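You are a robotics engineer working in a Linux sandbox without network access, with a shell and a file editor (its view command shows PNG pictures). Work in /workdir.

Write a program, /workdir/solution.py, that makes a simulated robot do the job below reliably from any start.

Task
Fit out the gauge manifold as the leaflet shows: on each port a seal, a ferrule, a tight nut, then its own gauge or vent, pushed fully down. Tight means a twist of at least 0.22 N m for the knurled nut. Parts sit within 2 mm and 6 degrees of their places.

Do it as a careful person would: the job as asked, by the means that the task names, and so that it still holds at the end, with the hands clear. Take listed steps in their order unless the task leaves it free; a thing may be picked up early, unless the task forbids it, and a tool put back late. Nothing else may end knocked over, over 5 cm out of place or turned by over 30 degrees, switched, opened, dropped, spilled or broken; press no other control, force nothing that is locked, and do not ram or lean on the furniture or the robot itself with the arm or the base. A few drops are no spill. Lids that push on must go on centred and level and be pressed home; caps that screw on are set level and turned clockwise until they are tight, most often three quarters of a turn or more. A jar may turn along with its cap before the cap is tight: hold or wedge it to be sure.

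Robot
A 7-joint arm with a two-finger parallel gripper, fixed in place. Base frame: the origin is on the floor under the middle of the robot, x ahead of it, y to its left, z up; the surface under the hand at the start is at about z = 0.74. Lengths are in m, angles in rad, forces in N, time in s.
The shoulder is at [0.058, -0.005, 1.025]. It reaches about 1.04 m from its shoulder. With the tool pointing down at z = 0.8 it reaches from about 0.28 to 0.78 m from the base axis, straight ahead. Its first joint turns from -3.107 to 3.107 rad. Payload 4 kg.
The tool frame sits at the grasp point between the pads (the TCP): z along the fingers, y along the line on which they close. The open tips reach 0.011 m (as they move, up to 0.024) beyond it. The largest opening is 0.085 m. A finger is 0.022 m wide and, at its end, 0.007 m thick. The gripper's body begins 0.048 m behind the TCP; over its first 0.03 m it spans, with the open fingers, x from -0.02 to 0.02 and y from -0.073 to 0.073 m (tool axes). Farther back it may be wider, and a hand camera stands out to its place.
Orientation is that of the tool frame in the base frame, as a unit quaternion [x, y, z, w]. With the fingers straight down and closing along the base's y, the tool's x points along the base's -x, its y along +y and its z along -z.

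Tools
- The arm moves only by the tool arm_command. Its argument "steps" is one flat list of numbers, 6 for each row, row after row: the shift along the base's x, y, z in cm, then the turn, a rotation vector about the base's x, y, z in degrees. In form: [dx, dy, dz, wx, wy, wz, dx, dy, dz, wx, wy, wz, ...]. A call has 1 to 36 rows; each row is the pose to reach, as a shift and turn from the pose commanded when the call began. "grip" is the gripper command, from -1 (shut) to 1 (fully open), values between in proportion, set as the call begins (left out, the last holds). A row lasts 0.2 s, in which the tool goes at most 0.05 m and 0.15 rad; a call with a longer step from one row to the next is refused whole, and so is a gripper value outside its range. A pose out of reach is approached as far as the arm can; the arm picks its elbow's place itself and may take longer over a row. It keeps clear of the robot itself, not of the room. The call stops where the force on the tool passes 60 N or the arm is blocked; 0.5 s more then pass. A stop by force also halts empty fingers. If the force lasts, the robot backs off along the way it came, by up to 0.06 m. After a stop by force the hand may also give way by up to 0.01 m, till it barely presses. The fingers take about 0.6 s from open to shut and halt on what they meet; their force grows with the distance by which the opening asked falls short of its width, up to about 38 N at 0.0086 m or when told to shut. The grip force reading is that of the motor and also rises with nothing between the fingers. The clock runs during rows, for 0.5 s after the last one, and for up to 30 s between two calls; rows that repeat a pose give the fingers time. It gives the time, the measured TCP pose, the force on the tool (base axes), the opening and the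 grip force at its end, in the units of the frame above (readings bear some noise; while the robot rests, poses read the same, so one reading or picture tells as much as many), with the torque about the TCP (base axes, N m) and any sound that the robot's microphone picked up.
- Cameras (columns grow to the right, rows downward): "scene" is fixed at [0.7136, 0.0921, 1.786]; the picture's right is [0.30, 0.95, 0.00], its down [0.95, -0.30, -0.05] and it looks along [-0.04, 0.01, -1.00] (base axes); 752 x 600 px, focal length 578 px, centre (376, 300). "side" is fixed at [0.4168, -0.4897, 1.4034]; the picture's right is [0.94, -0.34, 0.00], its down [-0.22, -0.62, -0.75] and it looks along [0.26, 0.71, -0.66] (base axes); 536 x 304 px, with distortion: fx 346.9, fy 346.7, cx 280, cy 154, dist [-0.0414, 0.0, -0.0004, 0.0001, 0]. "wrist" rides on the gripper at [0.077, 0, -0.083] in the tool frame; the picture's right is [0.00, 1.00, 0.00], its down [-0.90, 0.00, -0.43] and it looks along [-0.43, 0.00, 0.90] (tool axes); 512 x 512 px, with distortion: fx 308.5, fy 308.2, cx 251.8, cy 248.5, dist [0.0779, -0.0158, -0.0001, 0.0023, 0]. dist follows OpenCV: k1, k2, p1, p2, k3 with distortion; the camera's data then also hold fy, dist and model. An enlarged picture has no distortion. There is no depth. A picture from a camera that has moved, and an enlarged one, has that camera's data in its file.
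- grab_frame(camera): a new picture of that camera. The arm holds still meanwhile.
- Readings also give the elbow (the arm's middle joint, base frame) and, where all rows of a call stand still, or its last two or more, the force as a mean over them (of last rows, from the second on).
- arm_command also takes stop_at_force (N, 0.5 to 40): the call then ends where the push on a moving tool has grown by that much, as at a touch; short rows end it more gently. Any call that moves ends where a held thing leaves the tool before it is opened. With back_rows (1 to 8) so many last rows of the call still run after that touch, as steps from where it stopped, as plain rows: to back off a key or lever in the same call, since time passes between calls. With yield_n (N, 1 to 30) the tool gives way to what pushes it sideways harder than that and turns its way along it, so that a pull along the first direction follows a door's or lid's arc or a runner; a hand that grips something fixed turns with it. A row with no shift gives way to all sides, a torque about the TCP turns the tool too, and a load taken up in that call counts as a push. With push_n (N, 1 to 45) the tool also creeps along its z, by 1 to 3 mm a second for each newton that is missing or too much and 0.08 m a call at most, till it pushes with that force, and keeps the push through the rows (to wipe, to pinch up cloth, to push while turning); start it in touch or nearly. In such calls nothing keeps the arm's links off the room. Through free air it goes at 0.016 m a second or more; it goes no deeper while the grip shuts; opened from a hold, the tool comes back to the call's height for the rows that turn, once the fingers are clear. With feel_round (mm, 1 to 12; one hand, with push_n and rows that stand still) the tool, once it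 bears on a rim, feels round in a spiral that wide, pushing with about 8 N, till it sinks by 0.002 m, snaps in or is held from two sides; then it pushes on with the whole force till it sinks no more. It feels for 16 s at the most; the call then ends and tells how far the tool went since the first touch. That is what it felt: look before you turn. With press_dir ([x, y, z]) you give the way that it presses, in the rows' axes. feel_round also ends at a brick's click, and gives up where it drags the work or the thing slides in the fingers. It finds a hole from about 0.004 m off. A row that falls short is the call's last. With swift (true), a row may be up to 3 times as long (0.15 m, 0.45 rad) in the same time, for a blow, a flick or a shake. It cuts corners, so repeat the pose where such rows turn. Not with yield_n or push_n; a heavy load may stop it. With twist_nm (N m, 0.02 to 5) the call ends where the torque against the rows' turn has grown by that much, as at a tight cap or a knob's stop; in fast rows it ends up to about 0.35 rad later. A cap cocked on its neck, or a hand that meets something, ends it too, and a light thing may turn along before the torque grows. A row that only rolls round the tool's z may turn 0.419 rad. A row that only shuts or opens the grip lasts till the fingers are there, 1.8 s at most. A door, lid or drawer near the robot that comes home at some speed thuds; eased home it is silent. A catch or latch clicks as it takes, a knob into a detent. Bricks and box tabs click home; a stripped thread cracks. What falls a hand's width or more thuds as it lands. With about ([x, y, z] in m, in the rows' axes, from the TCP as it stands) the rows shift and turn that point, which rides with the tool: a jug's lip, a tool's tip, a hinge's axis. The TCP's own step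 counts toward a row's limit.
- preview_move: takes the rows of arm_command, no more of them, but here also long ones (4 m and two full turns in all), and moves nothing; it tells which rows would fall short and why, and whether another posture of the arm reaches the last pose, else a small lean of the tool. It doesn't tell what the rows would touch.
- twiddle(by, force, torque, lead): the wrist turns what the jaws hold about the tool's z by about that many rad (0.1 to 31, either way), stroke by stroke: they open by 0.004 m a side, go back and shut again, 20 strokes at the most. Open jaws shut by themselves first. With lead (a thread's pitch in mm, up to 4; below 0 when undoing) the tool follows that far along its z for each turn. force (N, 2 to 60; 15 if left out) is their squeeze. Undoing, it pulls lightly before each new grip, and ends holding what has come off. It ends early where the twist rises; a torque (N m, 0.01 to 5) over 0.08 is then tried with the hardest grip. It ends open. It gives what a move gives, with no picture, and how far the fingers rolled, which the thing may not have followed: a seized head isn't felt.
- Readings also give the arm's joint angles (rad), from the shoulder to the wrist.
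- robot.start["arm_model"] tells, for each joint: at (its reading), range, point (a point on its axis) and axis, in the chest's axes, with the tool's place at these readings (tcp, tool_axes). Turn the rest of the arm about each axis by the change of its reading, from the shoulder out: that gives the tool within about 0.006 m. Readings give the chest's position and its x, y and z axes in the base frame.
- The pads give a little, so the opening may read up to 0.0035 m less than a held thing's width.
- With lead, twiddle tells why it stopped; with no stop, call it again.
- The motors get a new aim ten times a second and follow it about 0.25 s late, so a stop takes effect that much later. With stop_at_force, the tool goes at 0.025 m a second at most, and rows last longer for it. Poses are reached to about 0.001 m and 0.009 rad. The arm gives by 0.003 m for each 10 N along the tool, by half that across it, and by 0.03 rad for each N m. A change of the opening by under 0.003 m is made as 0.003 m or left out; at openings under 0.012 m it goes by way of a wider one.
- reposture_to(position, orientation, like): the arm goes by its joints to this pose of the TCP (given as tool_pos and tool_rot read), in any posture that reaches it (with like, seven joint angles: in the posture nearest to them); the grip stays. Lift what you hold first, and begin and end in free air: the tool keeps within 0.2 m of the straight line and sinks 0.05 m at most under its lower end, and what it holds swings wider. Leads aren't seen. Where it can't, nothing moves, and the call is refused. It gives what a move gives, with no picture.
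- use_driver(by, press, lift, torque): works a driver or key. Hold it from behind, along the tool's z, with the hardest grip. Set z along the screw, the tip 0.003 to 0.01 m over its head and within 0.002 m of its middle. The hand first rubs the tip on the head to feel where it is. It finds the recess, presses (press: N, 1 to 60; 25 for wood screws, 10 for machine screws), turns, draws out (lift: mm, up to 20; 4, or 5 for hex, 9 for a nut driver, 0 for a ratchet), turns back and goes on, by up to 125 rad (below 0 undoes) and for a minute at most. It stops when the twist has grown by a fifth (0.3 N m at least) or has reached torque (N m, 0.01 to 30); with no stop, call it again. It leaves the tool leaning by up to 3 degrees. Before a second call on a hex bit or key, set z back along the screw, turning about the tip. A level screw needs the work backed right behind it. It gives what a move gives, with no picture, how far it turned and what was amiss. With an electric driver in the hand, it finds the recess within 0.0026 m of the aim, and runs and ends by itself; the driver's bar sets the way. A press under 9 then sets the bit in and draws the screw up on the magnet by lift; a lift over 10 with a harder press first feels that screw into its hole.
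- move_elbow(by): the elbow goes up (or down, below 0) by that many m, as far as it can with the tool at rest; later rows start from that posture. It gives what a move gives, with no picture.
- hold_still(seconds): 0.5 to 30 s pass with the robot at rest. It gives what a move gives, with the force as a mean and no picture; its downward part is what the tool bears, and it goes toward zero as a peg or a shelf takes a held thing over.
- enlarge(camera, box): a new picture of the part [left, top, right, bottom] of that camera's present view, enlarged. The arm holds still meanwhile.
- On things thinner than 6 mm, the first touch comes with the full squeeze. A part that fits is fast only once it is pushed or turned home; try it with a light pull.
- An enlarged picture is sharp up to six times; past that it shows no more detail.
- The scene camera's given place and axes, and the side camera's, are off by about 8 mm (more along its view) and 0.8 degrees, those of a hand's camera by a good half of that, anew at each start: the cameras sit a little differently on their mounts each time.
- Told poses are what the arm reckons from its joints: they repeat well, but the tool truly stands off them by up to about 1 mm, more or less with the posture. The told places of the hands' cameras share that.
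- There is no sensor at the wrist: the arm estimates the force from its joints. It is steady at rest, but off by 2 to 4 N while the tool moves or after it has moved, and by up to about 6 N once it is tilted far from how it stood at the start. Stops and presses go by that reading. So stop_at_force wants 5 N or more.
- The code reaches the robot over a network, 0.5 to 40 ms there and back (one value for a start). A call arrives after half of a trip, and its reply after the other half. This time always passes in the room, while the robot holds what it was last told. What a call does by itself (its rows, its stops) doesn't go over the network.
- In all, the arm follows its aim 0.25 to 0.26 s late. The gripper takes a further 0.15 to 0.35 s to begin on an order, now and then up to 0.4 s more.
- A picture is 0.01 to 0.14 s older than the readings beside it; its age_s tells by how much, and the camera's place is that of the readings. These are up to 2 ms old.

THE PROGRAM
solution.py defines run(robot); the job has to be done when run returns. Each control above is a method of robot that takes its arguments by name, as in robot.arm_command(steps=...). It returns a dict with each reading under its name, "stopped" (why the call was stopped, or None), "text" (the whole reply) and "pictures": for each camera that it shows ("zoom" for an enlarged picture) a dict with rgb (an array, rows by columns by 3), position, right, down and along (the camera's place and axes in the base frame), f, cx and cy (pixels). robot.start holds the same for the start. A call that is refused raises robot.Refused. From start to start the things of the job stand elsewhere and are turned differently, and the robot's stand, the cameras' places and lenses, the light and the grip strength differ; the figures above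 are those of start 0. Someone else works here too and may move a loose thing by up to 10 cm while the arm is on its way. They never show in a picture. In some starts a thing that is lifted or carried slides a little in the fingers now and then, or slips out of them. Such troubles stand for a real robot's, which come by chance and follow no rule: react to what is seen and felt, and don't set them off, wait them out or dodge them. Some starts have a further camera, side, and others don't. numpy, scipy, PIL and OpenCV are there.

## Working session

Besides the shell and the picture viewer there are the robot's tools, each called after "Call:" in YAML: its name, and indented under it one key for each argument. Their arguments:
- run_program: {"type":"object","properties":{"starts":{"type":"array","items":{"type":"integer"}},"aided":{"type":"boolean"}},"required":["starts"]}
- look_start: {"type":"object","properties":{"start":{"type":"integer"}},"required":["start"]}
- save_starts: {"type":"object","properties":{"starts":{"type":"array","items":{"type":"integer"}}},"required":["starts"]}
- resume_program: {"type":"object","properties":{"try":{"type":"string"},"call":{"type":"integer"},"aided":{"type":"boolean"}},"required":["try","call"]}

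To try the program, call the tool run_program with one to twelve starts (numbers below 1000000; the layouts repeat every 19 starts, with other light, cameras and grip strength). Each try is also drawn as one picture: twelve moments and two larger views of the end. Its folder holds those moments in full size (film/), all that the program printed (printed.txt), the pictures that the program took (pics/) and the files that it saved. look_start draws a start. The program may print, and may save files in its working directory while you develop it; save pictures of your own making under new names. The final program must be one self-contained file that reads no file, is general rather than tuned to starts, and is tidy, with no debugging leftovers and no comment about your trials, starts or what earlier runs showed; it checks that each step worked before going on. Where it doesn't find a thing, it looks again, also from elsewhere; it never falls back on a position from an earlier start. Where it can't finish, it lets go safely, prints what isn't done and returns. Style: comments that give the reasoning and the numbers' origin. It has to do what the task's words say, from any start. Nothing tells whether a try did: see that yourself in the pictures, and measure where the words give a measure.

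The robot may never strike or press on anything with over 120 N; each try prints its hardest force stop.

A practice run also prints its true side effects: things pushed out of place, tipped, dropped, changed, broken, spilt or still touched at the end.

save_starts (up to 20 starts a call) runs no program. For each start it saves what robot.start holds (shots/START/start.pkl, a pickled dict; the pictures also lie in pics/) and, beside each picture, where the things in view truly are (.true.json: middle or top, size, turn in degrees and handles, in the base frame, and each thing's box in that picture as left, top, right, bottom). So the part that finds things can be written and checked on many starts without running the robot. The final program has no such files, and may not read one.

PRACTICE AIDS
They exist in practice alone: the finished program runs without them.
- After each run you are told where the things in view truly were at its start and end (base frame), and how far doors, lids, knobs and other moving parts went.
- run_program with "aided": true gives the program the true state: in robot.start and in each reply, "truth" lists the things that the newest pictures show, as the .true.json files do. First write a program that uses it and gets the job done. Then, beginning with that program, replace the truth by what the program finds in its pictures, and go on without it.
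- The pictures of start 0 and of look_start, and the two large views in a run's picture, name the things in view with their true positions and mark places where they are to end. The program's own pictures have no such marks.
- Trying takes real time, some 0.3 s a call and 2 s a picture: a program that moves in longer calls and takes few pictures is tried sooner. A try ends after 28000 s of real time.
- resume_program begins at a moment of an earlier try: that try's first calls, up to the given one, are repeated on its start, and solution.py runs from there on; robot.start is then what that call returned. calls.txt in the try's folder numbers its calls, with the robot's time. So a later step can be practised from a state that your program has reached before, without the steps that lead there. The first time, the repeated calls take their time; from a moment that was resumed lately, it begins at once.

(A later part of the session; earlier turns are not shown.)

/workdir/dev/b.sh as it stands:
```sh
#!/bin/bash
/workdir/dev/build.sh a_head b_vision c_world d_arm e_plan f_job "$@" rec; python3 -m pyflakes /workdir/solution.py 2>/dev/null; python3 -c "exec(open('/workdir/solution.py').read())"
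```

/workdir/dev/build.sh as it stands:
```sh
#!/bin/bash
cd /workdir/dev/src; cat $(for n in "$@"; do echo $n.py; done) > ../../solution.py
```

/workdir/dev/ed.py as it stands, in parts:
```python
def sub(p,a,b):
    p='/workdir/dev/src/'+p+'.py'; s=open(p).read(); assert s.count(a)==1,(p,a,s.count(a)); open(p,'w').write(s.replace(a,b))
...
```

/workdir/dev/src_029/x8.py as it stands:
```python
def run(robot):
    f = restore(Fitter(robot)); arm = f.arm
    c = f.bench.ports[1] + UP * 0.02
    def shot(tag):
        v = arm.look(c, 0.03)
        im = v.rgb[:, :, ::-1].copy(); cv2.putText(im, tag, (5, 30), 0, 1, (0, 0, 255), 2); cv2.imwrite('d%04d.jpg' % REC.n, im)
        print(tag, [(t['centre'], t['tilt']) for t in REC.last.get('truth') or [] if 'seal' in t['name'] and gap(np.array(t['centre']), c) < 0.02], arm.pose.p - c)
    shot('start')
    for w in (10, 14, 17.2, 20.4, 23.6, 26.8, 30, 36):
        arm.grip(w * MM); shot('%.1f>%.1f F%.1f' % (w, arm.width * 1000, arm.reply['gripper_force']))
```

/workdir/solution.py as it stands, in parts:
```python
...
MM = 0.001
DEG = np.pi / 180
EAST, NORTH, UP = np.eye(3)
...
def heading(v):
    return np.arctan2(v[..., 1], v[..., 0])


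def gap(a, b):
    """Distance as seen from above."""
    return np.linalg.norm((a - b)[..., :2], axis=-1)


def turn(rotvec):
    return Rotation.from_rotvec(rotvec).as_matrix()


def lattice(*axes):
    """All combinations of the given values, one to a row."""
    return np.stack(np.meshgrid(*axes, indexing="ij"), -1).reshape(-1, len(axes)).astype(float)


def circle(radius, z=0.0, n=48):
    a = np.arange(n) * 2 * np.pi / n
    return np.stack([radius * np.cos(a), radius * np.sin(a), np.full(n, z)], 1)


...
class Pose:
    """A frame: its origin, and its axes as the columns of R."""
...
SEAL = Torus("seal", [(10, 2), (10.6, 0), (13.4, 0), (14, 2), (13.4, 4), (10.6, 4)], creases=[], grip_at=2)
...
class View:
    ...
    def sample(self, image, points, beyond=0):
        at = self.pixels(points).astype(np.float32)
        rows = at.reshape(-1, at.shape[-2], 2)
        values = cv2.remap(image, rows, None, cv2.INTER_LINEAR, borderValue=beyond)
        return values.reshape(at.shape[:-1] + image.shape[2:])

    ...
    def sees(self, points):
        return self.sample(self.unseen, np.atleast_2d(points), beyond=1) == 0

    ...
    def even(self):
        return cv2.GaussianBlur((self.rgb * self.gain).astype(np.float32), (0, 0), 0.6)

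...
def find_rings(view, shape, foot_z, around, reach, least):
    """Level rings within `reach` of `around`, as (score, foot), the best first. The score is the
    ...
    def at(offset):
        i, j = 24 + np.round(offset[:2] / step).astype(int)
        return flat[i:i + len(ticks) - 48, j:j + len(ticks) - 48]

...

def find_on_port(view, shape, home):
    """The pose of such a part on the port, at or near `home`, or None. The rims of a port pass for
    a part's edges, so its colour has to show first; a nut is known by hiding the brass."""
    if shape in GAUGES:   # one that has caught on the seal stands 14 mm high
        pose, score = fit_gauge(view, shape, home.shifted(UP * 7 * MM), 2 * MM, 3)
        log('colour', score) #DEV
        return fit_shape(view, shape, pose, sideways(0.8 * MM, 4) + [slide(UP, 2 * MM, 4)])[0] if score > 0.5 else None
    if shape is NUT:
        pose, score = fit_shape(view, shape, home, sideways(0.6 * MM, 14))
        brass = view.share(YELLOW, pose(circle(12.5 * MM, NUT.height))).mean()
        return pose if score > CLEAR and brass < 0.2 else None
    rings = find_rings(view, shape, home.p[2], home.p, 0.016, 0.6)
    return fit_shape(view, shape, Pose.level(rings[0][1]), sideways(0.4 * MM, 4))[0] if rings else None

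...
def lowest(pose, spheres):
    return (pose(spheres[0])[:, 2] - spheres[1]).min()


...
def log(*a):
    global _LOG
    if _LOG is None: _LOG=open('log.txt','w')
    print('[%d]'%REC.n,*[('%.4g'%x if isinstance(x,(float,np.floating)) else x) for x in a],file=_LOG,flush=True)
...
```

```bash
cd /workdir; cat dev/src/e_plan.py dev/src/rec.py; cat dev/src/x8.py; cat dev/lib.py dev/ds.py dev/sum.py dev/t11.py
```

```text
# ---------------------------------------------------------------------------------- planning

CRUISE = 0.125                 # over the table; the tallest loose gauge stands 0.110
TILTS = np.array([0, 10, 20, -10, 30, -20, 40, -30, 50, 58, -40, 65, 72, -50, -58, 90, -90]) * DEG
SPINS = np.arange(36) * 10 * DEG
STROKE_STEP = 5                # degrees


def shut_width(shape):
    """The opening with the part in the fingers. The rubber seal holds only as a slim oval."""
    return 12.8 * MM if shape is SEAL else 2 * shape.radius


def open_width(shape):
    return 2 * shape.radius + (8 if shape in RINGS else 16) * MM


def straight_rise(shape):
    """How far the hand goes straight up or down at a part: a gauge's stem is 35 mm in its port."""
    return (22 if shape in RINGS else 45) * MM


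def hold_for(shape, tilt, higher=0.0):
    """The tool's pose in the part's frame, closing along its y."""
    R, tip = attitude(0, tilt), tip_length(shut_width(shape))
    if shape in GAUGES:   # 9 mm of pad beyond the axis leave the tips clear of the table under a lying one
        return Pose(UP * shape.grip_at - R[:, 2] * (tip - 9 * MM), R)
    # The pads' lowest corner stays over the port's rim, which the ferrule enters by 3 mm. The seal
    # slips out unless they reach down to its foot. Tilted, the corner moves in on the part's axis,
    # so that the pads still bear from 1.5 mm over it.
    low = {SEAL: -2.2 if 0 < abs(tilt) < 35 * DEG else -0.6, FERRULE: 4, NUT: 3}[shape] * MM + higher
    slope, side = max(np.tan(abs(tilt)), 0.01), -1 if tilt < 0 else 1
    behind = np.clip(1.5 * (1 / slope - slope), -5, 11 * np.cos(tilt)) * MM
    return Pose(np.array([-side * behind, 0, low]) - R @ [-side * 11 * MM, 0, tip], R)


def loaded(width, shape=None, hold=None):
    """The hand's spheres together with points on what it holds."""
    points, radii = hand_spheres(width)
    load = np.empty((0, 3)) if shape is None else part_corners(shape, hold.inverse())
    return np.vstack([points, load]), np.append(radii, np.zeros(len(load)))


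def lowest(pose, spheres):
    return (pose(spheres[0])[:, 2] - spheres[1]).min()


def raised(pose, spheres, floor, way=UP):
    """The pose, lifted that way till all is over `floor` and drawn in as far as the reach asks."""
    pose = pose.shifted(way * max(0, floor - lowest(pose, spheres)) / way[2])
    wrist = wrist_of(pose)
    excess = gap(wrist, 0) - np.sqrt(max((STRETCH - 4 * MM) ** 2 - wrist[2] ** 2, 0.1))
    return pose.shifted(-max(excess, 0) * unit(wrist * [1, 1, 0]))


@dataclass
class Approach:
    """The way down to a grasp: from `hover` to `above`, and then straight down to `goal`."""
    cost: float
    hover: Pose
    above: Pose
    goal: Pose


def best_approach(bench, shape, at, hold, ignore, start):
    """Spins the hand round a part at `at`; gives the approach with the most room, or None."""
    empty, full = hand_spheres(open_width(shape)), loaded(shut_width(shape), shape, hold)
    on_ridge = shape is SEAL and bench.on_board(at.p) and at.p[2] > bench.table + RIDGE_TOP / 2
    options, paths = [], []
    for spin in SPINS + (bench.board.yaw - at.yaw if on_ridge else 0):
        goal = at * Pose.level(np.zeros(3), spin) * hold
        if goal.axis[2] > -0.25 or abs(goal.R[2, 1]) > 0.1 or lowest(goal, empty) < bench.table - MM:
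            continue
        # A seal is best taken across its ridge; any other way, the tips bear on the ridge.
        on_top = on_ridge and abs(goal.R[:, 1] @ bench.board.R[:, 0]) > 0.1
        if on_top and lowest(goal, empty) < at.p[2] - MM:
            continue
        above = goal.shifted(UP * straight_rise(shape))
        # Rising partly backwards keeps the part in the camera's view.
        hover = raised(above, full, max(bench.table + CRUISE, at.p[2] + 0.06), unit(UP - goal.axis))
        cost = max(strain(pose) for pose in (goal, above, hover))
        if cost < np.inf:
            slant, detour = np.arccos(min(1, -goal.axis[2])), Rotation.from_matrix(hover.R @ start.R.T).magnitude()
            options.append(Approach(cost + 0.6 * slant + 0.4 * slant**2 + 0.05 * detour + 0.7 * on_top, hover, above, goal))
            path = [straight(above, hover, share) for share in np.linspace(0, 1, 5)]
            paths.append([np.vstack([a(empty[0]), b(full[0])]) for a, b in zip([goal] + path, [above] + path)])
    if not options:
        return None
    ignore = [*ignore, bench.board] if on_ridge else ignore
    rooms = bench.clearance(np.array(paths), np.append(empty[1], full[1]), ignore).min(1)
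    for option, room in zip(options, rooms):
        option.cost += 3 * max(0, 1 - room / (12 * MM)) ** 2
        option.room = room #DEV
    return min((o for o, room in zip(options, rooms) if room > 0.5 * MM), key=lambda o: o.cost, default=None)


@dataclass
class Plan:
    cost: float
    thing: Thing
    pick: Approach


def best_plan(bench, things, seat, ignore, start):
    """Which of these things to take, and how, so that it can be set upright at `seat`."""
    best, shape = None, things[0].shape
    # Beside a bracket, a ring can still be taken by its upper part.
    for higher, tilt in lattice({FERRULE: (0, 2.8 * MM), NUT: (0, 4.5 * MM, 10 * MM)}.get(shape, [0]), TILTS):
        cost = 0.6 * max(0, -tilt) + 2.5 * higher / shape.height   # tilted back, the camera sees less
        hold = hold_for(shape, tilt, higher)
        for thing in things:
            if best and best.cost < cost + 0.6 * abs(tilt) * (1 + thing.upright):   # it can't win
                continue
            pick = best_approach(bench, shape, thing.pose, hold, [thing, *ignore], start)
            if pick is None or (best and best.cost < cost + pick.cost):
                continue
            put = best_approach(bench, shape, seat, hold, [thing, *ignore], pick.goal)
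            total = put and cost + pick.cost + put.cost + 0.3 * gap(pick.hover.p, start.p)
            if put and (best is None or total < best.cost):
                best = Plan(total, thing, pick)
                best.put, best.tilt, best.higher = put, tilt, higher #DEV
    return best


def nut_stroke(bench, foot, ignore):
    """The tool's poses along the longest clockwise stroke for which there is room."""
    points, radii = hand_spheres(open_width(NUT))
    best = []
    for tilt in np.array([0, 8, 16, 25]) * DEG:
        poses = [Pose.level(foot, bearing(foot) + spin) * hold_for(NUT, tilt) for spin in np.arange(120, -121, -STROKE_STEP) * DEG]
        rooms = bench.clearance(np.array([pose(points) for pose in poses]), radii, ignore)
        stroke = []
        for pose, room in zip(poses, rooms):
            stroke = stroke + [pose] if room > 5 * MM and strain(pose.shifted(UP * straight_rise(NUT))) < np.inf else []
            best = max(best, stroke, key=len)
        if len(best) > 18:
            return best
    return best if len(best) > 9 else None

# ---- development only: record every call
_LOG=None
def log(*a):
    global _LOG
    if _LOG is None: _LOG=open('log.txt','w')
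    print('[%d]'%REC.n,*[('%.4g'%x if isinstance(x,(float,np.floating)) else x) for x in a],file=_LOG,flush=True)
import pickle as _pk, time as _tm, traceback as _tb
class _Rec:
    def __init__(s, robot):
        s._r = robot; s.start = robot.start; s.Refused = robot.Refused; s.n = 0; s.t0=_tm.time()
        s.f = open('rec.pkl', 'wb'); s._put('start', {}, robot.start)
    def _put(s, name, kw, o):
        o = dict(o)
        if o.get('pictures'):
            pics = {}
            for k, p in o['pictures'].items():
                fn = None
                if name in ('start', 'enlarge', 'grab_frame'):
                    fn = 'p%04d_%s.jpg' % (s.n, k)
                    cv2.imwrite(fn, np.ascontiguousarray(p['rgb'][:, :, ::-1]), [cv2.IMWRITE_JPEG_QUALITY, 96, cv2.IMWRITE_JPEG_SAMPLING_FACTOR, cv2.IMWRITE_JPEG_SAMPLING_FACTOR_444])
                pics[k] = dict(p, rgb=fn)
            o['pictures'] = pics
        _pk.dump((name, kw, o), s.f); s.f.flush()
    def __getattr__(s, name):
        fn = getattr(s._r, name)
        def call(**kw):
            s.n += 1
            try: o = fn(**kw)
            except s.Refused as e:
                s._put(name, kw, {'refused': str(e)}); raise
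            s._put(name, kw, o); s.last = o; return o
        return call
_run = run
def run(robot):
    global REC
    REC = _Rec(robot)
    np.set_printoptions(precision=4, suppress=True, linewidth=200)
    if 'STATE' in globals():
        REC.start = robot.hold_still(seconds=0.5)
    _run(REC)
    print('calls', REC.n, 'wall %.0f' % (_tm.time() - REC.t0))
def true_hold(shape, part):
    m = part(UP * shape.height / 2)
    T = [t for t in REC.last.get('truth') or [] if shape.name in t['name'] and np.linalg.norm(np.array(t['centre']) - m) < 0.03]
    return T and 'TRUE %s tilt %s' % (((part.local(T[0]['centre']) - UP * shape.height / 2) * 1000).round(1), T[0]['tilt'])
def dbg(view, shape, pose, stretch=1.0, nominal=None):
    with open('fits.pkl', 'ab') as f: _pk.dump((REC.n, shape.name, _pl(pose), _pl(nominal), _pl(view.camera), cv2.imencode('.png', view.unseen)[1], view.gain), f)
    im = view.rgb[:, :, ::-1].copy(); im[view.unseen > 0] //= 2
    for u in view.pixels(pose(shape.edges(pose.local(view.camera.p) / stretch)[0] * stretch)): cv2.circle(im, (int(round(u[0])), int(round(u[1]))), 1, (0, 0, 255), -1)
    cv2.putText(im, str(REC.n), (5, 30), 0, 1, (255, 255, 255), 2)
    cv2.imwrite('d%04d.jpg' % REC.n, im)
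def _pl(p): return None if p is None else (p.p.tolist(), p.R.tolist())
def checkpoint(f):
    b = f.bench
    open('state_%04d.txt' % REC.n, 'w').write(repr(dict(mount=f.arm.mount.tolist(), gain=f.arm.gain.tolist(), poses=[_pl(p) for p in (b.manifold, b.rack, b.board, b.leaflet)],
        things=[(t.shape.name, _pl(t.pose), float(t.score)) for t in b.things], fitted=[[s.name for s in x] for x in b.fitted], done=[(getattr(s, 'name', s), p) for s, p in f.done], spots=b.spots.round(4).tolist())))
def restore(f):
    P = lambda p: p and Pose(np.array(p[0]), np.array(p[1])); N = {s.name: s for s in RINGS + GAUGES}
    f.arm.mount = np.array(STATE['mount']); f.arm.gain = np.array(STATE['gain']); m, *rest = map(P, STATE['poses'])
    b = f.bench = Bench(m); b.rack, b.board, b.leaflet = rest
    b.things = [Thing(N[n], P(p), s) for n, p, s in STATE['things']]; b.fitted = [[N[n] for n in x] for x in STATE['fitted']]
    f.done = {(N.get(s, TIGHTEN), p) for s, p in STATE['done']}; b.spots = np.array(STATE.get('spots', b.spots))
    return f
def run(robot):
    global OFFSET
    f = Fitter(robot); arm = f.arm
    rng = np.random.default_rng(int(robot.start['pictures']['scene']['rgb'].sum()))
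    f.find_bench(); any(f.calibrate() for _ in range(3)); f.survey(); bench = f.bench
    for port, size in zip(range(4), rng.permutation([0.5, 1.0, 1.5, 2.0])):
        OFFSET = np.array([[1, 0, 0], [-1, 0, 0], [0, 1, 0], [0, -1, 0]])[rng.integers(4)] * size * MM
        log('=====', 'seal', port); checkpoint(f)
        for tries in range(3):
            try:
                f.take(SEAL, f.seat(SEAL, port), [port]); f.put(port); break
            except Trouble as t:
                log('TROUBLE', t); f.recover(False)
        home = Pose.level(bench.ports[port] + UP * SEAT[SEAL])
        f.view_from(home(UP * 0.004), 0.19, 0, 20); view = arm.look(home(UP * 0.004), 0.04); dbg(view, SEAL, home, 1.0, home)
        log('DROP', OFFSET * 1000, [(t['centre'][2], t['tilt']) for t in REC.last.get('truth') or [] if 'seal' in t['name'] and gap(np.array(t['centre']), home.p) < 0.02])
    checkpoint(f)
import sys,json,time,pickle,glob,os
def log(*a): pass
def src(*names): return ''.join(open('/workdir/dev/src/%s.py'%n).read() for n in names)
import numpy as np, cv2
np.set_printoptions(precision=3,suppress=True,linewidth=200)
def recs(d):
    out=[]; f=open(f'/workdir/runs/{d}/rec.pkl','rb')
    while True:
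        try: n,kw,o=pickle.load(f)
        except EOFError: break
        for p in (o.get('pictures') or {}).values():
            if isinstance(p['rgb'],str): p['rgb']=cv2.imread(f'/workdir/runs/{d}/'+p['rgb'])[:,:,::-1]
            elif p['rgb'] is not None: p['rgb']=cv2.imdecode(p['rgb'],1)
        out.append((n,kw,o))
    return out
def truth(i): return json.load(open(f'/workdir/shots/{i%19}/pics/000_scene.true.json'))['things']
def dots(im,v,P,col=(0,0,255),r=1):
    for u in v.pixels(P): cv2.circle(im,(int(round(u[0])),int(round(u[1]))),r,col,-1) if r else cv2.rectangle(im,(int(round(u[0])),int(round(u[1]))),(int(round(u[0])),int(round(u[1]))),col)
def bgr(v): return v.rgb[:,:,::-1].copy()
def sheet(ims,cols,size=None,out='/workdir/v/a.png'):
    if size: ims=[cv2.resize(i,(size,size),interpolation=cv2.INTER_AREA) for i in ims]
    ims=list(ims)
    while len(ims)%cols: ims.append(ims[0]*0)
    cv2.imwrite(out,np.vstack([np.hstack(ims[i:i+cols]) for i in range(0,len(ims),cols)]))
PAL=np.array([(142,130,68),(255,255,255),(0,0,0),(0,220,255),(0,0,255),(255,0,0),(0,200,0),(255,0,255),(90,90,90)],np.uint8)
import sys; sys.path.insert(0,'dev')
from lib import *
d=sys.argv[1]; a,b=int(sys.argv[2]),int(sys.argv[3]); size=int(sys.argv[4]) if len(sys.argv)>4 else 240
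fs=[f for f in sorted(glob.glob(f'runs/{d}/d*.jpg')) if a<=int(f[-8:-4])<=b]
sheet([cv2.imread(f) for f in fs],min(len(fs),1200//size),size)
import sys,re,glob
for d in sorted(glob.glob(f'/workdir/runs/{sys.argv[1]}_*'),key=lambda s:int(s.split('start')[1])):
    try: L=open(d+'/log.txt').read().split('\n')
    except: continue
    P=open(d+'/printed.txt').read().strip().split('\n')
    print('##',d.split('/')[-1],'|'.join(P[-3:])[-200:],'grip',max([float(l.split()[3]) for l in L if '] grip' in l] or [0]))
    step=''
    for l in L:
        if '=====' in l: step=l.split('=====')[1]
        elif 'TROUBLE' in l or 'set aside' in l or 'push felt' in l or '] feel' in l or 'tight False' in l or 'tight None' in l or re.search('inspect .* None',l): print('  ',step,l[:110])
import sys; sys.path.insert(0,'dev')
from t9 import *
import re
out=[]
for run in sorted(glob.glob('runs/031_*')):
    run=run[5:]; R=recs(run); L=open(f'runs/{run}/log.txt').read(); row=[]
    for n,nm,pose,nom,cam,unseen,gain in fits(run):
        m=re.search(r'\[%d\] DROP (.*)'%n,L)
        if not m: continue
        v=View(R[n][2]['pictures']['zoom'],gain=gain); v.camera=P(cam); home=P(nom)
        g=v.even[...,1]; mid=home(UP*2*MM)
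        light=np.median(v.sample(g,mid+circle(15.6*MM,5*MM)))
        core=v.sample(g,mid+circle(12*MM))/light; hole=v.sample(g,mid+circle(7.5*MM))/light; inner=v.sample(g,mid+circle(8.7*MM))/light
        row.append('%3.0f core %.2f-%.2f hole %.2f %.2f%s'%(light,core.min(),core.max(),hole.min(),inner.min(),'' if '0.811' in m.group(1) else ' <<'))
    print(run[9:],' | '.join(row))
```

```bash
cd /workdir; sed -n 1,290p dev/src/f_job.py
```

```text
# --------------------------------------------------------------------------------------- job

TABLE = 0.74                   # as the task gives it; the calibration refines it
TOUCH = 7                      # N; the force reading is off by up to 4 N in motion
# The height of each part's foot over its port's foot when it is home; the nut's is before it is turned.
SEAT = {SEAL: 13 * MM, FERRULE: 17 * MM, NUT: 17 * MM, **dict.fromkeys(GAUGES, 0.0)}
SEAL_DROP = 8 * MM             # the seal is let go with the tips just over the rim, and falls in
NUT_HOME = 12 * MM
TIGHTEN = "tightening"
STEPS = [(SEAL, FERRULE, NUT, TIGHTEN, gauge) for gauge in GAUGES]
PITCH = 1.4 * MM
# Views for the calibration: the first of two ports, distance, yaw and tilt in degrees.
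CALIBRATION_VIEWS = ((2, 0.33, 0, 25), (2, 0.2, 0, 25), (2, 0.2, 90, 20), (1, 0.2, -90, 20), (1, 0.21, -30, 0), (0, 0.2, 45, 40))


class Fitter:
    """Does the job, step by step. `held` is the part in the fingers, `hold` the tool's pose in its frame."""

    def __init__(self, robot):
        self.robot = robot
        self.arm = Arm(robot)
        self.bench = None
        self.held = self.hold = None
        self.done = set()     # (step, port), once it is checked
        self.retreat = None   # while the hand is down at something: the two poses that lead back up

    # ---- getting about

    def spheres(self):
        return loaded(self.arm.width, self.held, self.hold)

    def go_home(self, azimuth):
        """Puts the elbow up, over the table's near edge, with the camera looking straight down."""
        self.arm.reposture(Pose(np.append(SHOULDER[:2] + 0.45 * turn(UP * azimuth)[:2, 0], 1.1), attitude(azimuth, 25 * DEG)))

    def travel(self, goal, **options):
        """Goes to the goal over the top of everything, as low as leaves 15 mm of room."""
        arm, spheres = self.arm, self.spheres()
        for height in CRUISE + np.array([0, 0.03, 0.06, 0.1, 0.15, 0.2]):
            a, b = (raised(pose, spheres, self.bench.table + height - 2 * MM) for pose in (arm.pose, goal))
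            across = [between(a, b, share) for share in np.linspace(0, 1, 30)]
            if (self.bench.clearance(np.array([pose(spheres[0]) for pose in across]), spheres[1]).min() > 15 * MM
                    and min(lowest(pose, spheres) for pose in across) > self.bench.table + CRUISE - 8 * MM):
                break
        else:
            raise Trouble("no free way")
        rows = rows_between(a, b, between)
        if np.linalg.norm(a.p - arm.pose.p) > MM:
            rows = rows_between(arm.pose, a, straight) + rows
        if np.linalg.norm(b.p - goal.p) > MM:
            rows += rows_between(b, goal, straight)
        self.expect_free(arm.follow(rows, **options))
        log('travel', height, 'err', (arm.pose.p - goal.p) * 1000, 'q', arm.joints.round(2), posture(goal).round(2)) #DEV

    @staticmethod
    def expect_free(stopped):
        if stopped:
            raise Trouble(stopped)

    def descend(self, goal, slow=8 * MM, pace=MM, force=TOUCH):
        """Goes straight to the goal, the last stretch at `pace` a row; tells whether it touched."""
        arm = self.arm
        length = max(np.linalg.norm(goal.p - arm.pose.p), MM)
        left = np.append(np.arange(length - 3 * MM, slow, -3 * MM), np.arange(min(slow, length - pace), 0, -pace))
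        stopped = arm.follow([straight(goal, arm.pose, rest / length) for rest in left] + [goal], stop_at_force=force)
        log('descend', (arm.pose.p - goal.p) * 1000, np.array(arm.reply['ft_force']), stopped or '') #DEV
        return stopped

    # ---- finding things

    def view_from(self, target, distance, yaw, tilt):
        """Aims the camera at the target, with less tilt where the wrist would be too straight."""
        poses = [raised(camera_pose(target, distance, bearing(target) + yaw * DEG, (tilt - less) * DEG),
                        self.spheres(), self.bench.table + CRUISE) for less in range(0, 31, 5)]
        self.travel(next((pose for pose in poses if strain(pose) < 0.7), poses[0]))

    def find_bench(self):
        """The scene camera tells where to look first; the hand camera has the last word."""
        hint = find_manifold(View(self.robot.start["pictures"]["scene"]), TABLE)
        for azimuth in ([bearing(hint.p)] if hint else []) + list(np.array([0, -40, 40, -80, 80, -20, 20]) * DEG):
            self.go_home(azimuth)
            manifold = find_manifold(self.arm.look(), TABLE)
            if manifold:
                self.bench = Bench(manifold)
                return
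        raise Trouble("the manifold is not to be seen")

    def calibrate(self):
        """Finds the camera's true place on the hand, and the manifold's, from the ports seen from
        several sides. Only bearings count: a ring's size is a poor measure of its distance."""
        shots = []
        for first, distance, yaw, tilt in CALIBRATION_VIEWS:
            rims = np.array(self.bench.ports) + UP * PORT.height
            self.view_from(rims[first:first + 2].mean(0), distance, yaw, tilt)
            shots += [(port, self.arm.look(rims[port], 0.034)) for port in (first, first + 1)]

        def sighting(port, view, x, step, count, depths):
            view.camera = view.told * Pose(x[:3], turn(x[3:6]))
            foot = Pose.level(x[6:9], x[9])(PORT_FEET[port])
            u, v, ray = sight_lines(view, foot + UP * PORT.height)
            ways = [slide(u, step, count), slide(v, step, count), slide(ray, 6 * MM, depths)]
            pose, _ = fit_shape(view, PORT, Pose.level(foot), ways if depths else ways[:2])
            return port, view.told, view.camera.local(pose(UP * PORT.height)), np.array([u, v])

        def misses(x):   # in units of what is to be expected: 0.2 mm, and the task's 5 mm and 0.5 degrees
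            rims = Pose.level(x[6:9], x[9])(PORT_FEET + UP * PORT.height)
            off = [across @ ((told * Pose(x[:3], turn(x[3:6])))(seen) - rims[port]) for port, told, seen, across in sightings]
            return np.concatenate([np.ravel(off) / (0.2 * MM), x[:3] / (5 * MM), x[3:6] / 0.008])

        x = np.concatenate([self.arm.mount, self.bench.manifold.p, [self.bench.manifold.yaw]])
        for search in ((0.6 * MM, 28, 2), (0.3 * MM, 4, 0)):
            sightings = [sighting(port, view, x, *search) for port, view in shots]
            x = least_squares(misses, x, x_scale=MM, loss="soft_l1").x
        log('cal', (x * 1000).round(2), 'miss', (misses(x)[:-6] * 0.2).round(1)) #DEV
        self.arm.mount, self.bench = x[:6], Bench(Pose.level(x[6:9], x[9]))
        return np.median(np.abs(misses(x)[:-6])) < 2

    def survey(self):
        """Looks over the whole mat, for the furniture and the loose parts."""
        bench, views = self.bench, []
        for x, distance, tilt in ((-0.25, 0.46, 36), (0, 0.5, 32), (0.3, 0.46, 36)):
            self.view_from(bench.manifold([x, 0, 0]), distance, 0, tilt)
            views.append(self.arm.look())
            if x < 0:
                board, score = find_square(views, BOARD_LOOK, bench.manifold * Pose.level([-0.28, 0, 0]))
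                bench.board = fit_ridges(self.arm.look(board.p, 0.08), board) if score > 0.5 else None
                log('board', score) #DEV
        rack, score = find_square(views[1:], RACK_LOOK, bench.manifold * Pose.level([0.3, 0, 0]))
        bench.rack = rack if score > 0.4 else None
        log('rack', score, rack.p) #DEV
        leaflet, score = find_leaflet(views, bench.manifold * Pose.level([0, -0.22, 0], np.pi))
        bench.leaflet = leaflet if score > 0.4 else None
        log('leaflet', score, leaflet.p, leaflet.yaw / DEG) #DEV
        for view in views:
            bench.update(view)
        spots = bench.manifold(lattice(np.arange(-0.3, 0.4, 0.02), np.arange(0.08, 0.25, 0.02), [0]))
        bench.spots = np.array([spot for spot in spots if 0.42 < gap(spot, SHOULDER) < 0.68
                                and any(view.share(MAT, spot + circle(0.035)).mean() > 0.9 for view in views)])

    def search(self, shape):
        """Looks for a missing part from one side after another, also behind the manifold."""
        for x, y, yaw in ((0, -0.06, 0), (-0.25, 0, 0), (0.3, 0, 0), (0, 0.15, 0), (-0.15, -0.1, 60), (0.15, -0.1, -60),
                          (0.45, -0.1, 0), (0.3, 0.2, 0), (-0.3, 0.2, 0), (-0.4, -0.1, 0)):
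            self.view_from(self.bench.manifold([x, y, 0]), 0.36, yaw, 22)
            self.bench.update(self.arm.look())
            if self.bench.loose(shape):
                return
        raise Lost(f"no loose {shape.name} is to be seen")

    # ---- taking a part

    def seat(self, shape, port):
        return Pose.level(self.bench.ports[port] + UP * (SEAT[shape] + SEAL_DROP * (shape is SEAL)))

    def hover_over(self, shape, seat, ignore, near):
        """Goes over the part that is best taken (or the one `near` a point), and looks whether
        all is still as it was. Gives the plan for it."""
        arm, bench = self.arm, self.bench
        for looks in range(6):
            if not bench.loose(shape):
                self.search(shape)
            things = bench.loose(shape)
            if near is not None:
                things = [min(things, key=lambda thing: gap(thing.middle, near))]
            plan = best_plan(bench, things, seat, ignore, arm.pose)
            if plan is None:
                raise NoRoom(f"there is no room to take the {shape.name}")
            log('plan', shape.name, plan.thing.middle, 'tilt', plan.tilt / DEG, 'higher', plan.higher * 1000, 'room', plan.pick.room * 1000, plan.put.room * 1000, 'cost', plan.cost) #DEV
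            if looks and gap(plan.pick.hover.p, arm.pose.p) < 0.03:
                return plan
            self.travel(plan.pick.hover, grip=arm.grip_value(open_width(shape) + 0.02))
            bench.update(arm.look())
        raise Trouble(f"the {shape.name} does not stay where it is seen")

    def measure(self, thing):
        """Measures a loose part closely; one that is not there is struck off."""
        shape = thing.shape
        view = self.arm.look(thing.middle, shape.radius + shape.height / 2 + 0.008)
        ways = sideways(0.5 * MM, 10) if thing.upright else on_table(0.8 * MM, 5, 2 * DEG, 3)
        pose, score = fit_shape(view, shape, thing.pose, ways)
        log('measure', shape.name, pose.p, (pose.p - thing.pose.p) * 1000, score, fit_gauge(view, shape, pose, MM, 1)[1] if shape in GAUGES else '') #DEV
        dbg(view, shape, pose, 1.0, thing.pose) #DEV
        if score < CLEAR:
            self.bench.things.remove(thing)
            raise Trouble(f"the {shape.name} is not where it was seen")
        thing.pose = pose

    def take(self, shape, seat, ignore=(), near=None):
        """Picks a part up in such a way that it can be set down at `seat`."""
        arm = self.arm
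        plan = self.hover_over(shape, seat, ignore, near)
        thing, pick = plan.thing, plan.pick
        hold = thing.pose.inverse() * pick.goal
        # A ring behind the manifold is measured from straight above, before the hand goes down.
        hidden = shape in RINGS and not self.bench.in_sight(thing, pick.above(CAMERA))
        if hidden:
            log('hidden') #DEV
            self.view_from(thing.middle, 0.19, 0, 20)
            self.measure(thing)
            self.travel(pick.hover)
        self.expect_free(arm.follow(rows_between(arm.pose, pick.hover, between) + rows_between(pick.hover, pick.above, straight, 0.025),
                                    grip=arm.grip_value(open_width(shape))))
        self.retreat = [pick.above, pick.hover]
        if not hidden:
            self.measure(thing)
        goal = thing.pose * hold
        self.retreat[0] = goal.shifted(UP * straight_rise(shape))
        if self.descend(goal, slow=4 * MM) and arm.pose.p[2] > goal.p[2] + 1.5 * MM:
            raise Trouble(f"the fingers met something on the way to the {shape.name}")
        arm.grip(shut_width(shape) - 9 * MM)   # 9 mm short gives the full force
        log('grip', arm.width, arm.reply['gripper_force'], np.array(arm.reply['ft_force'])) #DEV
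        self.held, self.hold = shape, thing.pose.inverse() * arm.pose
        self.bench.things.remove(thing)
        if not self.holding():
            raise Trouble(f"the fingers missed the {shape.name}")
        self.withdraw()

    def holding(self):
        """The pads give by up to 3.5 mm."""
        return self.held is not None and -4.5 * MM < self.arm.width - shut_width(self.held) < 2.5 * MM

    def withdraw(self):
        """Goes back the way it came down."""
        (above, hover), self.retreat = self.retreat, None
        self.expect_free(self.arm.follow(rows_between(self.arm.pose, above, straight, 0.015)
                                         + rows_between(above, hover, straight, 0.03)))

    def check_hold(self):
        """Measures how the part sits in the fingers: it may have slid, or turned about their line."""
        arm, shape = self.arm, self.held
        if not self.holding():
            raise Trouble(f"the {shape.name} has slipped out")
        part = arm.pose * self.hold.inverse()
        view = arm.look(part(UP * shape.height / 2), shape.radius + shape.height / 2 + 0.01)
        across = arm.pose.R[:, 1]
        ahead = unit(np.cross(across, part.axis))
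        part = Pose(part.p - across * (across @ (part.p - arm.pose.p)), np.array([ahead, across, np.cross(ahead, across)]).T)
        _, up, ray = sight_lines(view, part(UP * shape.height))
        if shape is SEAL:   # it can't have slid far down without falling out
            stretch, ways = np.array([1, 0.47, 1]), [slide(ahead, 0.4 * MM, 12), slide(across, 0.4 * MM, 3)]
        else:
            stretch, ways = 1.0, [slide(up, 0.4 * MM, 18), slide(across, 0.4 * MM, 3), slide(ray, 2 * MM, 3)]
        pose, score = fit_shape(view, shape, part, ways, stretch)
        # Seen along its axis, a part looks much the same when it is pitched; that takes clear proof.
        pitched, better = fit_shape(view, shape, part, ways + [swing(across, 2.5 * DEG, 5)], stretch)
        log('hold', shape.name, 'w', arm.width, (part.local(pose.p) * 1000).round(2), score, '|', (part.local(pitched.p) * 1000).round(2), 'pitch', np.degrees(np.arcsin(pitched.axis @ ahead)), better, 'tilt', np.arcsin(arm.pose.R[2, 0]) / DEG, true_hold(shape, part)) #DEV
        if better > 1.15 * score:
            pose = pitched
        dbg(view, shape, pose, stretch, part) #DEV
        self.hold = pose.inverse() * arm.pose

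    # ---- setting a part down

    def look_over(self, hover):
        """Stands back from a port, so that the camera looks down on it past the fingers."""
        back = hover.shifted(0.04 * unit(np.cross(hover.R[:, 1], UP)))
        self.travel(raised(back, self.spheres(), self.bench.table + CRUISE))

    def port_offset(self, port):
        """Where the port seems to be from here, less where it is: the arm's error in this posture."""
        arm, fitted = self.arm, self.bench.fitted[port]
        shape = NUT if NUT in fitted else PORT
        known = Pose.level(self.bench.ports[port] + UP * NUT_HOME * (shape is NUT))
        view = arm.look(known(UP * shape.height), 0.03)
        view.cover(part_corners(self.held, arm.pose * self.hold.inverse()))
        if FERRULE in fitted and shape is PORT:
            view.cover(part_corners(FERRULE, self.seat(FERRULE, port)))
        pose, score = fit_shape(view, shape, known, sideways(0.4 * MM, 5))
        log('port', port, shape.name, (pose.p - known.p) * 1000, score) #DEV
        dbg(view, shape, pose, 1.0, known) #DEV
        return pose.p - known.p if score > CLEAR else np.zeros(3)

    def approach(self, seat, ignore):
        approach = best_approach(self.bench, self.held, seat, self.hold, ignore, self.arm.pose)
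        if approach is None:
            raise NoRoom(f"there is no room to set the {self.held.name} down")
        return approach

    def come_down(self, approach):
        arm = self.arm
        self.expect_free(arm.follow(rows_between(arm.pose, approach.hover, between)
                                    + rows_between(approach.hover, approach.above, straight, 0.02)))
        self.retreat = [approach.above, approach.hover]

    def let_go(self):
        """The squeeze is eased off first, so that a seal slides down between the pads, level."""
        self.arm.grip(self.arm.width + MM)
        self.arm.grip(open_width(self.held))
```

```bash
cd /workdir; sed -n 290,560p dev/src/f_job.py
```

```text
        self.arm.grip(open_width(self.held))
        self.held = None
        self.withdraw()

    def press_in(self, goal):
        """Lowers the held part to its place. Where it lands on a rim, it feels for the hole. A
        gauge need only be 10 mm into its nut: let go, it lines itself up."""
        arm, gauge = self.arm, self.held in GAUGES
        for tries in range(3):
            if tries:
                stopped = arm.feel_round(4 * MM, 10)
                log('feel', (arm.pose.p - goal.p) * 1000, stopped) #DEV
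            # Going on past its place by 3 mm, the arm's give presses it with 10 N.
            self.descend(Pose(np.append(arm.aim.p[:2], goal.p[2] - 3 * MM), arm.aim.R), slow=0.04 if gauge else 0.012, pace=1.5 * MM if gauge else MM)
            log('short', (arm.pose.p[2] - goal.p[2]) * 1000) #DEV
            if not self.holding():
                raise Trouble(f"the {self.held.name} has slipped out")
            if arm.pose.p[2] - goal.p[2] < (20 * MM if gauge else MM):
                return
        raise Trouble(f"the {self.held.name} does not go in")

    def put(self, port):
        """Sets the held part on the port."""
        shape = self.held
        seat = self.seat(shape, port)
        self.look_over(self.approach(seat, [port]).hover)
        self.check_hold()
        seat = seat.shifted(self.port_offset(port))
        seat = seat.shifted(globals().get('OFFSET', np.zeros(3)) @ self.arm.pose.R.T) #DEV
        approach = self.approach(seat, [port])
        self.come_down(approach)
        if shape is SEAL:
            self.descend(approach.goal)
        else:
            self.press_in(approach.goal)
        self.bench.fitted[port].append(shape)
        self.let_go()

    def set_aside(self, seat):
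        """Sets the held part down on the mat."""
        self.travel(self.approach(seat, []).hover)
        self.check_hold()
        approach = self.approach(seat, [])
        self.come_down(approach)
        self.descend(approach.goal.shifted(-UP * MM))
        self.bench.things.append(Thing(self.held, seat))
        self.let_go()

    def free_hand(self):
        """Sets down what the hand holds, wherever there is room."""
        for lying in (False, True)[:1 + (self.held in GAUGES)]:
            for seat in self.bench.free_seats(self.held, lying):
                if best_approach(self.bench, self.held, seat, self.hold, [], self.arm.pose):
                    return self.set_aside(seat)
        raise Trouble(f"there is no room to set the {self.held.name} down")

    def make_room(self, works, wanted=()):
        """Sets aside the one loose thing without which `works(ignore)` holds; failing that, the
        wanted part itself, to be taken anew from a better place."""
        bench = self.bench
        near = lambda thing: min(gap(thing.middle, point) for point in [*bench.ports, *(w.middle for w in wanted)])
        others = sorted((thing for thing in bench.things if thing not in wanted and near(thing) < 0.2), key=near)
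        for thing in itertools.chain((other for other in others if works([other])), wanted):
            for lying in (False, True)[:1 + (not thing.upright)]:
                for seat in bench.free_seats(thing.shape, lying):
                    if gap(seat.p, thing.pose.p) > 0.03 and best_plan(bench, [thing], seat, [], self.arm.pose):
                        log('set aside', thing.shape.name, thing.middle, seat.p, lying) #DEV
                        self.take(thing.shape, seat, near=thing.middle)
                        return self.set_aside(seat)
        raise Trouble("no room can be made")

    # ---- checking a port

    def inspect(self, shape, port):
        """Looks down on the port; tells whether the part is home there. A ring that lies askew
        counts as loose again."""
        bench = self.bench
        home = Pose.level(bench.ports[port] + UP * SEAT[shape])
        self.view_from(home(UP * shape.height), 0.19, 0, 20)
        view = self.arm.look(home(UP * shape.height), 0.04)
        pose = find_on_port(view, shape, home)
        dbg(view, shape, pose or home, 1.0, home) #DEV
        log('inspect', shape.name, pose and (pose.p - home.p) * 1000) #DEV
        if pose and shape in GAUGES:
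            return self.push_down(np.append(pose.p[:2], home.p[2] + shape.height))
        if pose and gap(pose.p, home.p) < 1.5 * MM:
            return True
        bench.fitted[port].remove(shape)
        if pose:
            bench.things.append(Thing(shape, Pose.level(np.append(pose.p[:2], bench.ports[port][2] + PORT.height + MM))))
        return False

    def push_down(self, top):
        """Pushes on a gauge with the shut fingers; tells whether they bear where its top should be."""
        arm = self.arm
        goal = Pose(top + UP * tip_length(0), attitude(bearing(top)))
        above = goal.shifted(UP * 0.04)
        self.travel(above, grip=-1)
        self.retreat = [above, above]
        self.descend(goal.shifted(-UP * 6 * MM), slow=0.024, pace=1.5 * MM, force=15)
        log('push', (arm.pose.p[2] - goal.p[2]) * 1000) #DEV
        if arm.pose.p[2] - goal.p[2] > 1.5 * MM:
            arm.feel_round(2 * MM, 30)
            log('push felt', (arm.pose.p - goal.p) * 1000, arm.reply['stopped']) #DEV
        down = abs(arm.pose.p[2] - goal.p[2]) < 1.5 * MM
        self.withdraw()
        return down

    # ---- the nuts

    def screw(self, stroke, angle):
        """Rolls the fingers round the nut by at least so many degrees, stroke by stroke."""
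        arm = self.arm
        every = 4 if stroke[0].axis[2] < -0.999 else 1   # a row that only rolls may turn 24 degrees
        forth = [pose.shifted(-UP * PITCH * i * STROKE_STEP / 360) for i, pose in enumerate(stroke)]
        for _ in range(0, angle, (len(stroke) - 1) * STROKE_STEP):
            arm.grip(0)
            self.expect_free(arm.follow(forth[::every] + forth[-1:]))
            log('stroke', (len(stroke) - 1) * STROKE_STEP, 'M', arm.reply["moment"][2], 'w', arm.width, arm.reply['gripper_force'], np.array(arm.reply['ft_force'])) #DEV
            arm.grip(open_width(NUT))
            self.expect_free(arm.follow(stroke[::-every] + stroke[:1]))

    def nut_height(self, home):
        """How far the nut stands over its place; the camera sees it at a slant between the fingers."""
        view = self.arm.look(home(UP * NUT.height), 0.034)
        pose, score = fit_shape(view, NUT, home, [slide(UP, 0.5 * MM, 16), slide(self.arm.pose.R[:, 1], 0.4 * MM, 3)])
        log('nut height', (pose.p - home.p) * 1000, score, [(t['centre'][2], t['yaw']) for t in REC.last.get('truth') or [] if 'nut' in t['name'] and gap(np.array(t['centre']), home.p) < 0.01]) #DEV
        dbg(view, NUT, pose, 1.0, home) #DEV
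        if score < CLEAR:
            raise Trouble("the nut is not on its port")
        return pose.p[2] - home.p[2]

    def tighten(self, port):
        """The nut runs down by 5.5 mm in four to five turns. The twist that the arm reads is too
        noisy to stop by, but under the hardest grip the pads slip only at 0.3 to 0.6 N m. So the
        nut is tight when it is down and 400 degrees, worth 1.6 mm, have hardly sunk it further."""
        arm, bench = self.arm, self.bench
        home = Pose.level(bench.ports[port] + UP * NUT_HOME)
        stroke = nut_stroke(bench, home.p, [port])
        if stroke is None:
            return self.make_room(lambda ignore: nut_stroke(bench, home.p, [port, *ignore]))
        above = stroke[0].shifted(UP * straight_rise(NUT))
        hover = raised(above, self.spheres(), bench.table + CRUISE + 0.01)
        self.travel(hover, grip=arm.grip_value(open_width(NUT)))
        self.come_down(Approach(0, hover, above, stroke[0]))
        self.expect_free(self.descend(stroke[0], slow=0, force=12))
        height = self.nut_height(home)
        for angle in (1200, 400, 400, 400, 400, 400):
            self.screw(stroke, angle)
            before, height = height, self.nut_height(home)
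            if before - height < 0.6 * MM:
                break
        self.withdraw()
        log('tight', before - height < 0.6 * MM and height < 2 * MM) #DEV
        return before - height < 0.6 * MM and height < 2 * MM

    # ---- the whole

    def recover(self, set_down):
        """After trouble: gets clear, and looks what has become of things round about."""
        arm = self.arm
        if self.held and not self.holding():
            arm.grip(max(arm.width + 6 * MM, open_width(self.held)))
            self.held = None
        if self.retreat:
            with suppress(Trouble):
                self.withdraw()
        if np.abs(arm.joints - posture(arm.pose)).max() > 1.3:   # the arm has wound itself up
            log('unwind', arm.joints.round(2), posture(arm.pose).round(2)) #DEV
            arm.move(raised(arm.pose, self.spheres(), self.bench.table + 0.25))
            self.go_home(bearing(self.bench.manifold.p))
        if self.held and set_down:
            self.free_hand()
        if not self.held:
            self.view_from(np.append(arm.pose.p[:2], self.bench.table), 0.34, 0, 22)
            self.bench.update(arm.look())

    def fit_part(self, shape, port):
        """One try at fitting a part; tells whether it is home."""
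        bench, seat = self.bench, self.seat(shape, port)
        if self.held not in (None, shape):
            self.free_hand()
        if self.held is None:
            # A part that has slipped out and is nowhere to be seen may have fallen onto the port.
            if shape not in bench.fitted[port] and len(bench.loose(shape)) < bench.wanted(shape):
                bench.fitted[port].append(shape)
            if shape in bench.fitted[port] and self.inspect(shape, port):
                return True
            if shape in bench.fitted[port]:
                return False
            askew = any(gap(thing.middle, seat.p) < 0.02 for thing in bench.loose(shape))
            try:
                self.take(shape, seat, [port], seat.p if askew else None)
            except NoRoom:
                return self.make_room(lambda ignore: best_plan(bench, bench.loose(shape), seat, [port, *ignore], self.arm.pose), bench.loose(shape))
        self.put(port)
        return self.inspect(shape, port)

    def do(self, step, port):
        """Tries a step till it has worked, if those before it on this port have."""
        log('=====', getattr(step, 'name', step), port); checkpoint(self) #DEV
        if any((earlier, port) not in self.done for earlier in STEPS[port][:STEPS[port].index(step)]):
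            return
        searches = 0
        for tries in range(4 if step is TIGHTEN else 8):
            try:
                if (step, port) in self.done or (self.tighten(port) if step is TIGHTEN else self.fit_part(step, port)):
                    return self.done.add((step, port))
            except (Trouble, self.robot.Refused) as trouble:
                log('TROUBLE', trouble) #DEV
                # A part that twice fails to go in is set down, to be taken afresh.
                with suppress(Trouble, self.robot.Refused):
                    self.recover(set_down=tries % 2 or isinstance(trouble, NoRoom))
                searches += isinstance(trouble, Lost)
                if searches == 2:
                    return

    def next_gauge(self, ports):
        """The easiest gauge goes first, which clears the way for the others."""
        def cost(port):
            things = self.bench.loose(GAUGES[port])
            plan = things and best_plan(self.bench, things, self.seat(GAUGES[port], port), [port], self.arm.pose)
            return plan.cost if plan else np.inf

        return min(ports, key=cost)

    def work(self):
        if self.bench is None: #DEV1
            self.find_bench()
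            if not any(self.calibrate() for _ in range(3)):
                raise Trouble("the ports are not seen clearly")
            self.survey()
        ports = list(range(len(GAUGES)))
        for steps in ([SEAL], [FERRULE], [NUT, TIGHTEN]):
            for port, step in itertools.product(ports, steps):
                self.do(step, port)
        while ports:
            port = self.next_gauge(ports)
            ports.remove(port)
            self.do(GAUGES[port], port)

    def leave(self):
        """Empties the hand and takes it well clear."""
        if self.held:
            self.recover(set_down=True)
        if self.bench:
            self.travel(raised(self.arm.pose, self.spheres(), self.bench.table + 0.25))


def run(robot):
    fitter = Fitter(robot)
    if 'STATE' in globals(): restore(fitter) #DEV
    for stage in (fitter.work, fitter.leave):
        try:
            stage()
        except (Trouble, robot.Refused) as trouble:
            print("Stopped:", trouble)
    for port, steps in enumerate(STEPS):
        left = [getattr(step, "name", step) for step in steps if (step, port) not in fitter.done]
        if left:
            print(f"Not done on port {port + 1} from the end cap:", ", ".join(left))
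```

```bash
cd /workdir; cat dev/ed.py; cat > /tmp/e1.py <<'EOF'
import sys; sys.path.insert(0,'/workdir/dev')
from ed import *
sub('b_vision', '''    rings = find_rings(view, shape, home.p[2], home.p, 0.016, 0.6)
''', '''    if shape is SEAL:   # black against the steel rim: all round the ledge and not in the bore, if it lies flat
        green, middle = view.even[..., 1], home(UP * SEAL.grip_at)
        rim = np.median(view.sample(green, middle + circle(15.6 * MM, 5 * MM)))
        ledge, bore = (view.sample(green, middle + circle(r * MM)) < 0.45 * rim for r in (12, 7.5))
        log('seal', ledge.mean(), bore.mean()) #DEV
        if ledge.mean() > 0.95 and bore.mean() < 0.05:
            return home
        return dark_ring(view, middle + UP * 7 * MM, rim) if ledge.mean() + bore.mean() > 0.1 else None
    rings = find_rings(view, shape, home.p[2], home.p, 0.016, 0.6)
''')
sub('b_vision', '''

def find_on_port(view, shape, home):''', '''
def dark_ring(view, near, light):
    """The pose of a seal that is cocked or on edge, from the middle and the spread of its black."""
    ticks = np.arange(-24, 24.1, 0.5)
    plane = near + lattice(ticks, ticks, [0]) * MM
    black = (view.sample(view.even[..., 1], plane) < 0.3 * light) & view.sees(plane) & (gap(plane, near) < 24 * MM)
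    if black.sum() < 100:
        return None
    spreads, ways = np.linalg.eigh(np.cov(plane[black, :2].T))
    upward = np.sqrt(spreads[0] / spreads[1])
    R = turn(UP * heading(ways[:, 0])) @ turn(NORTH * np.arccos(upward))
    log('dark ring', plane[black].mean(0), heading(ways[:, 0]) / DEG, upward) #DEV
    return Pose(plane[black].mean(0) - R[:, 2] * SEAL.grip_at, R)


def find_on_port(view, shape, home):''')
sub('e_plan', 'lowest(goal, empty) < bench.table - MM:', 'lowest(goal, empty) < bench.table - 0.3 * MM:')
sub('e_plan', 'lowest(goal, empty) < at.p[2] - MM:', 'lowest(goal, empty) < at.p[2] - 0.3 * MM:')
sub('e_plan', 'np.append(radii, np.zeros(len(load)))', 'np.append(radii, np.full(len(load), -2 * MM))')
sub('e_plan', '''    """The hand's spheres together with points on what it holds."""''', '''    """The hand's spheres together with points on what it holds, which may brush what it lay against."""''')
sub('f_job', '''        if pose and gap(pose.p, home.p) < 1.5 * MM:''', '''        if pose and np.linalg.norm(pose.p - home.p) < 1.5 * MM:''')
EOF
python3 /tmp/e1.py; dev/b.sh; wc solution.py
```

```text
def sub(p,a,b):
    p='/workdir/dev/src/'+p+'.py'; s=open(p).read(); assert s.count(a)==1,(p,a,s.count(a)); open(p,'w').write(s.replace(a,b))
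def span(p,a,z,b):
    p='/workdir/dev/src/'+p+'.py'; s=open(p).read(); assert s.count(a)==1,(p,a,s.count(a)); i=s.index(a); j=s.index(z,i) if z else len(s); open(p,'w').write(s[:i]+b+s[j:])
 1721 11099 87695 solution.py
```

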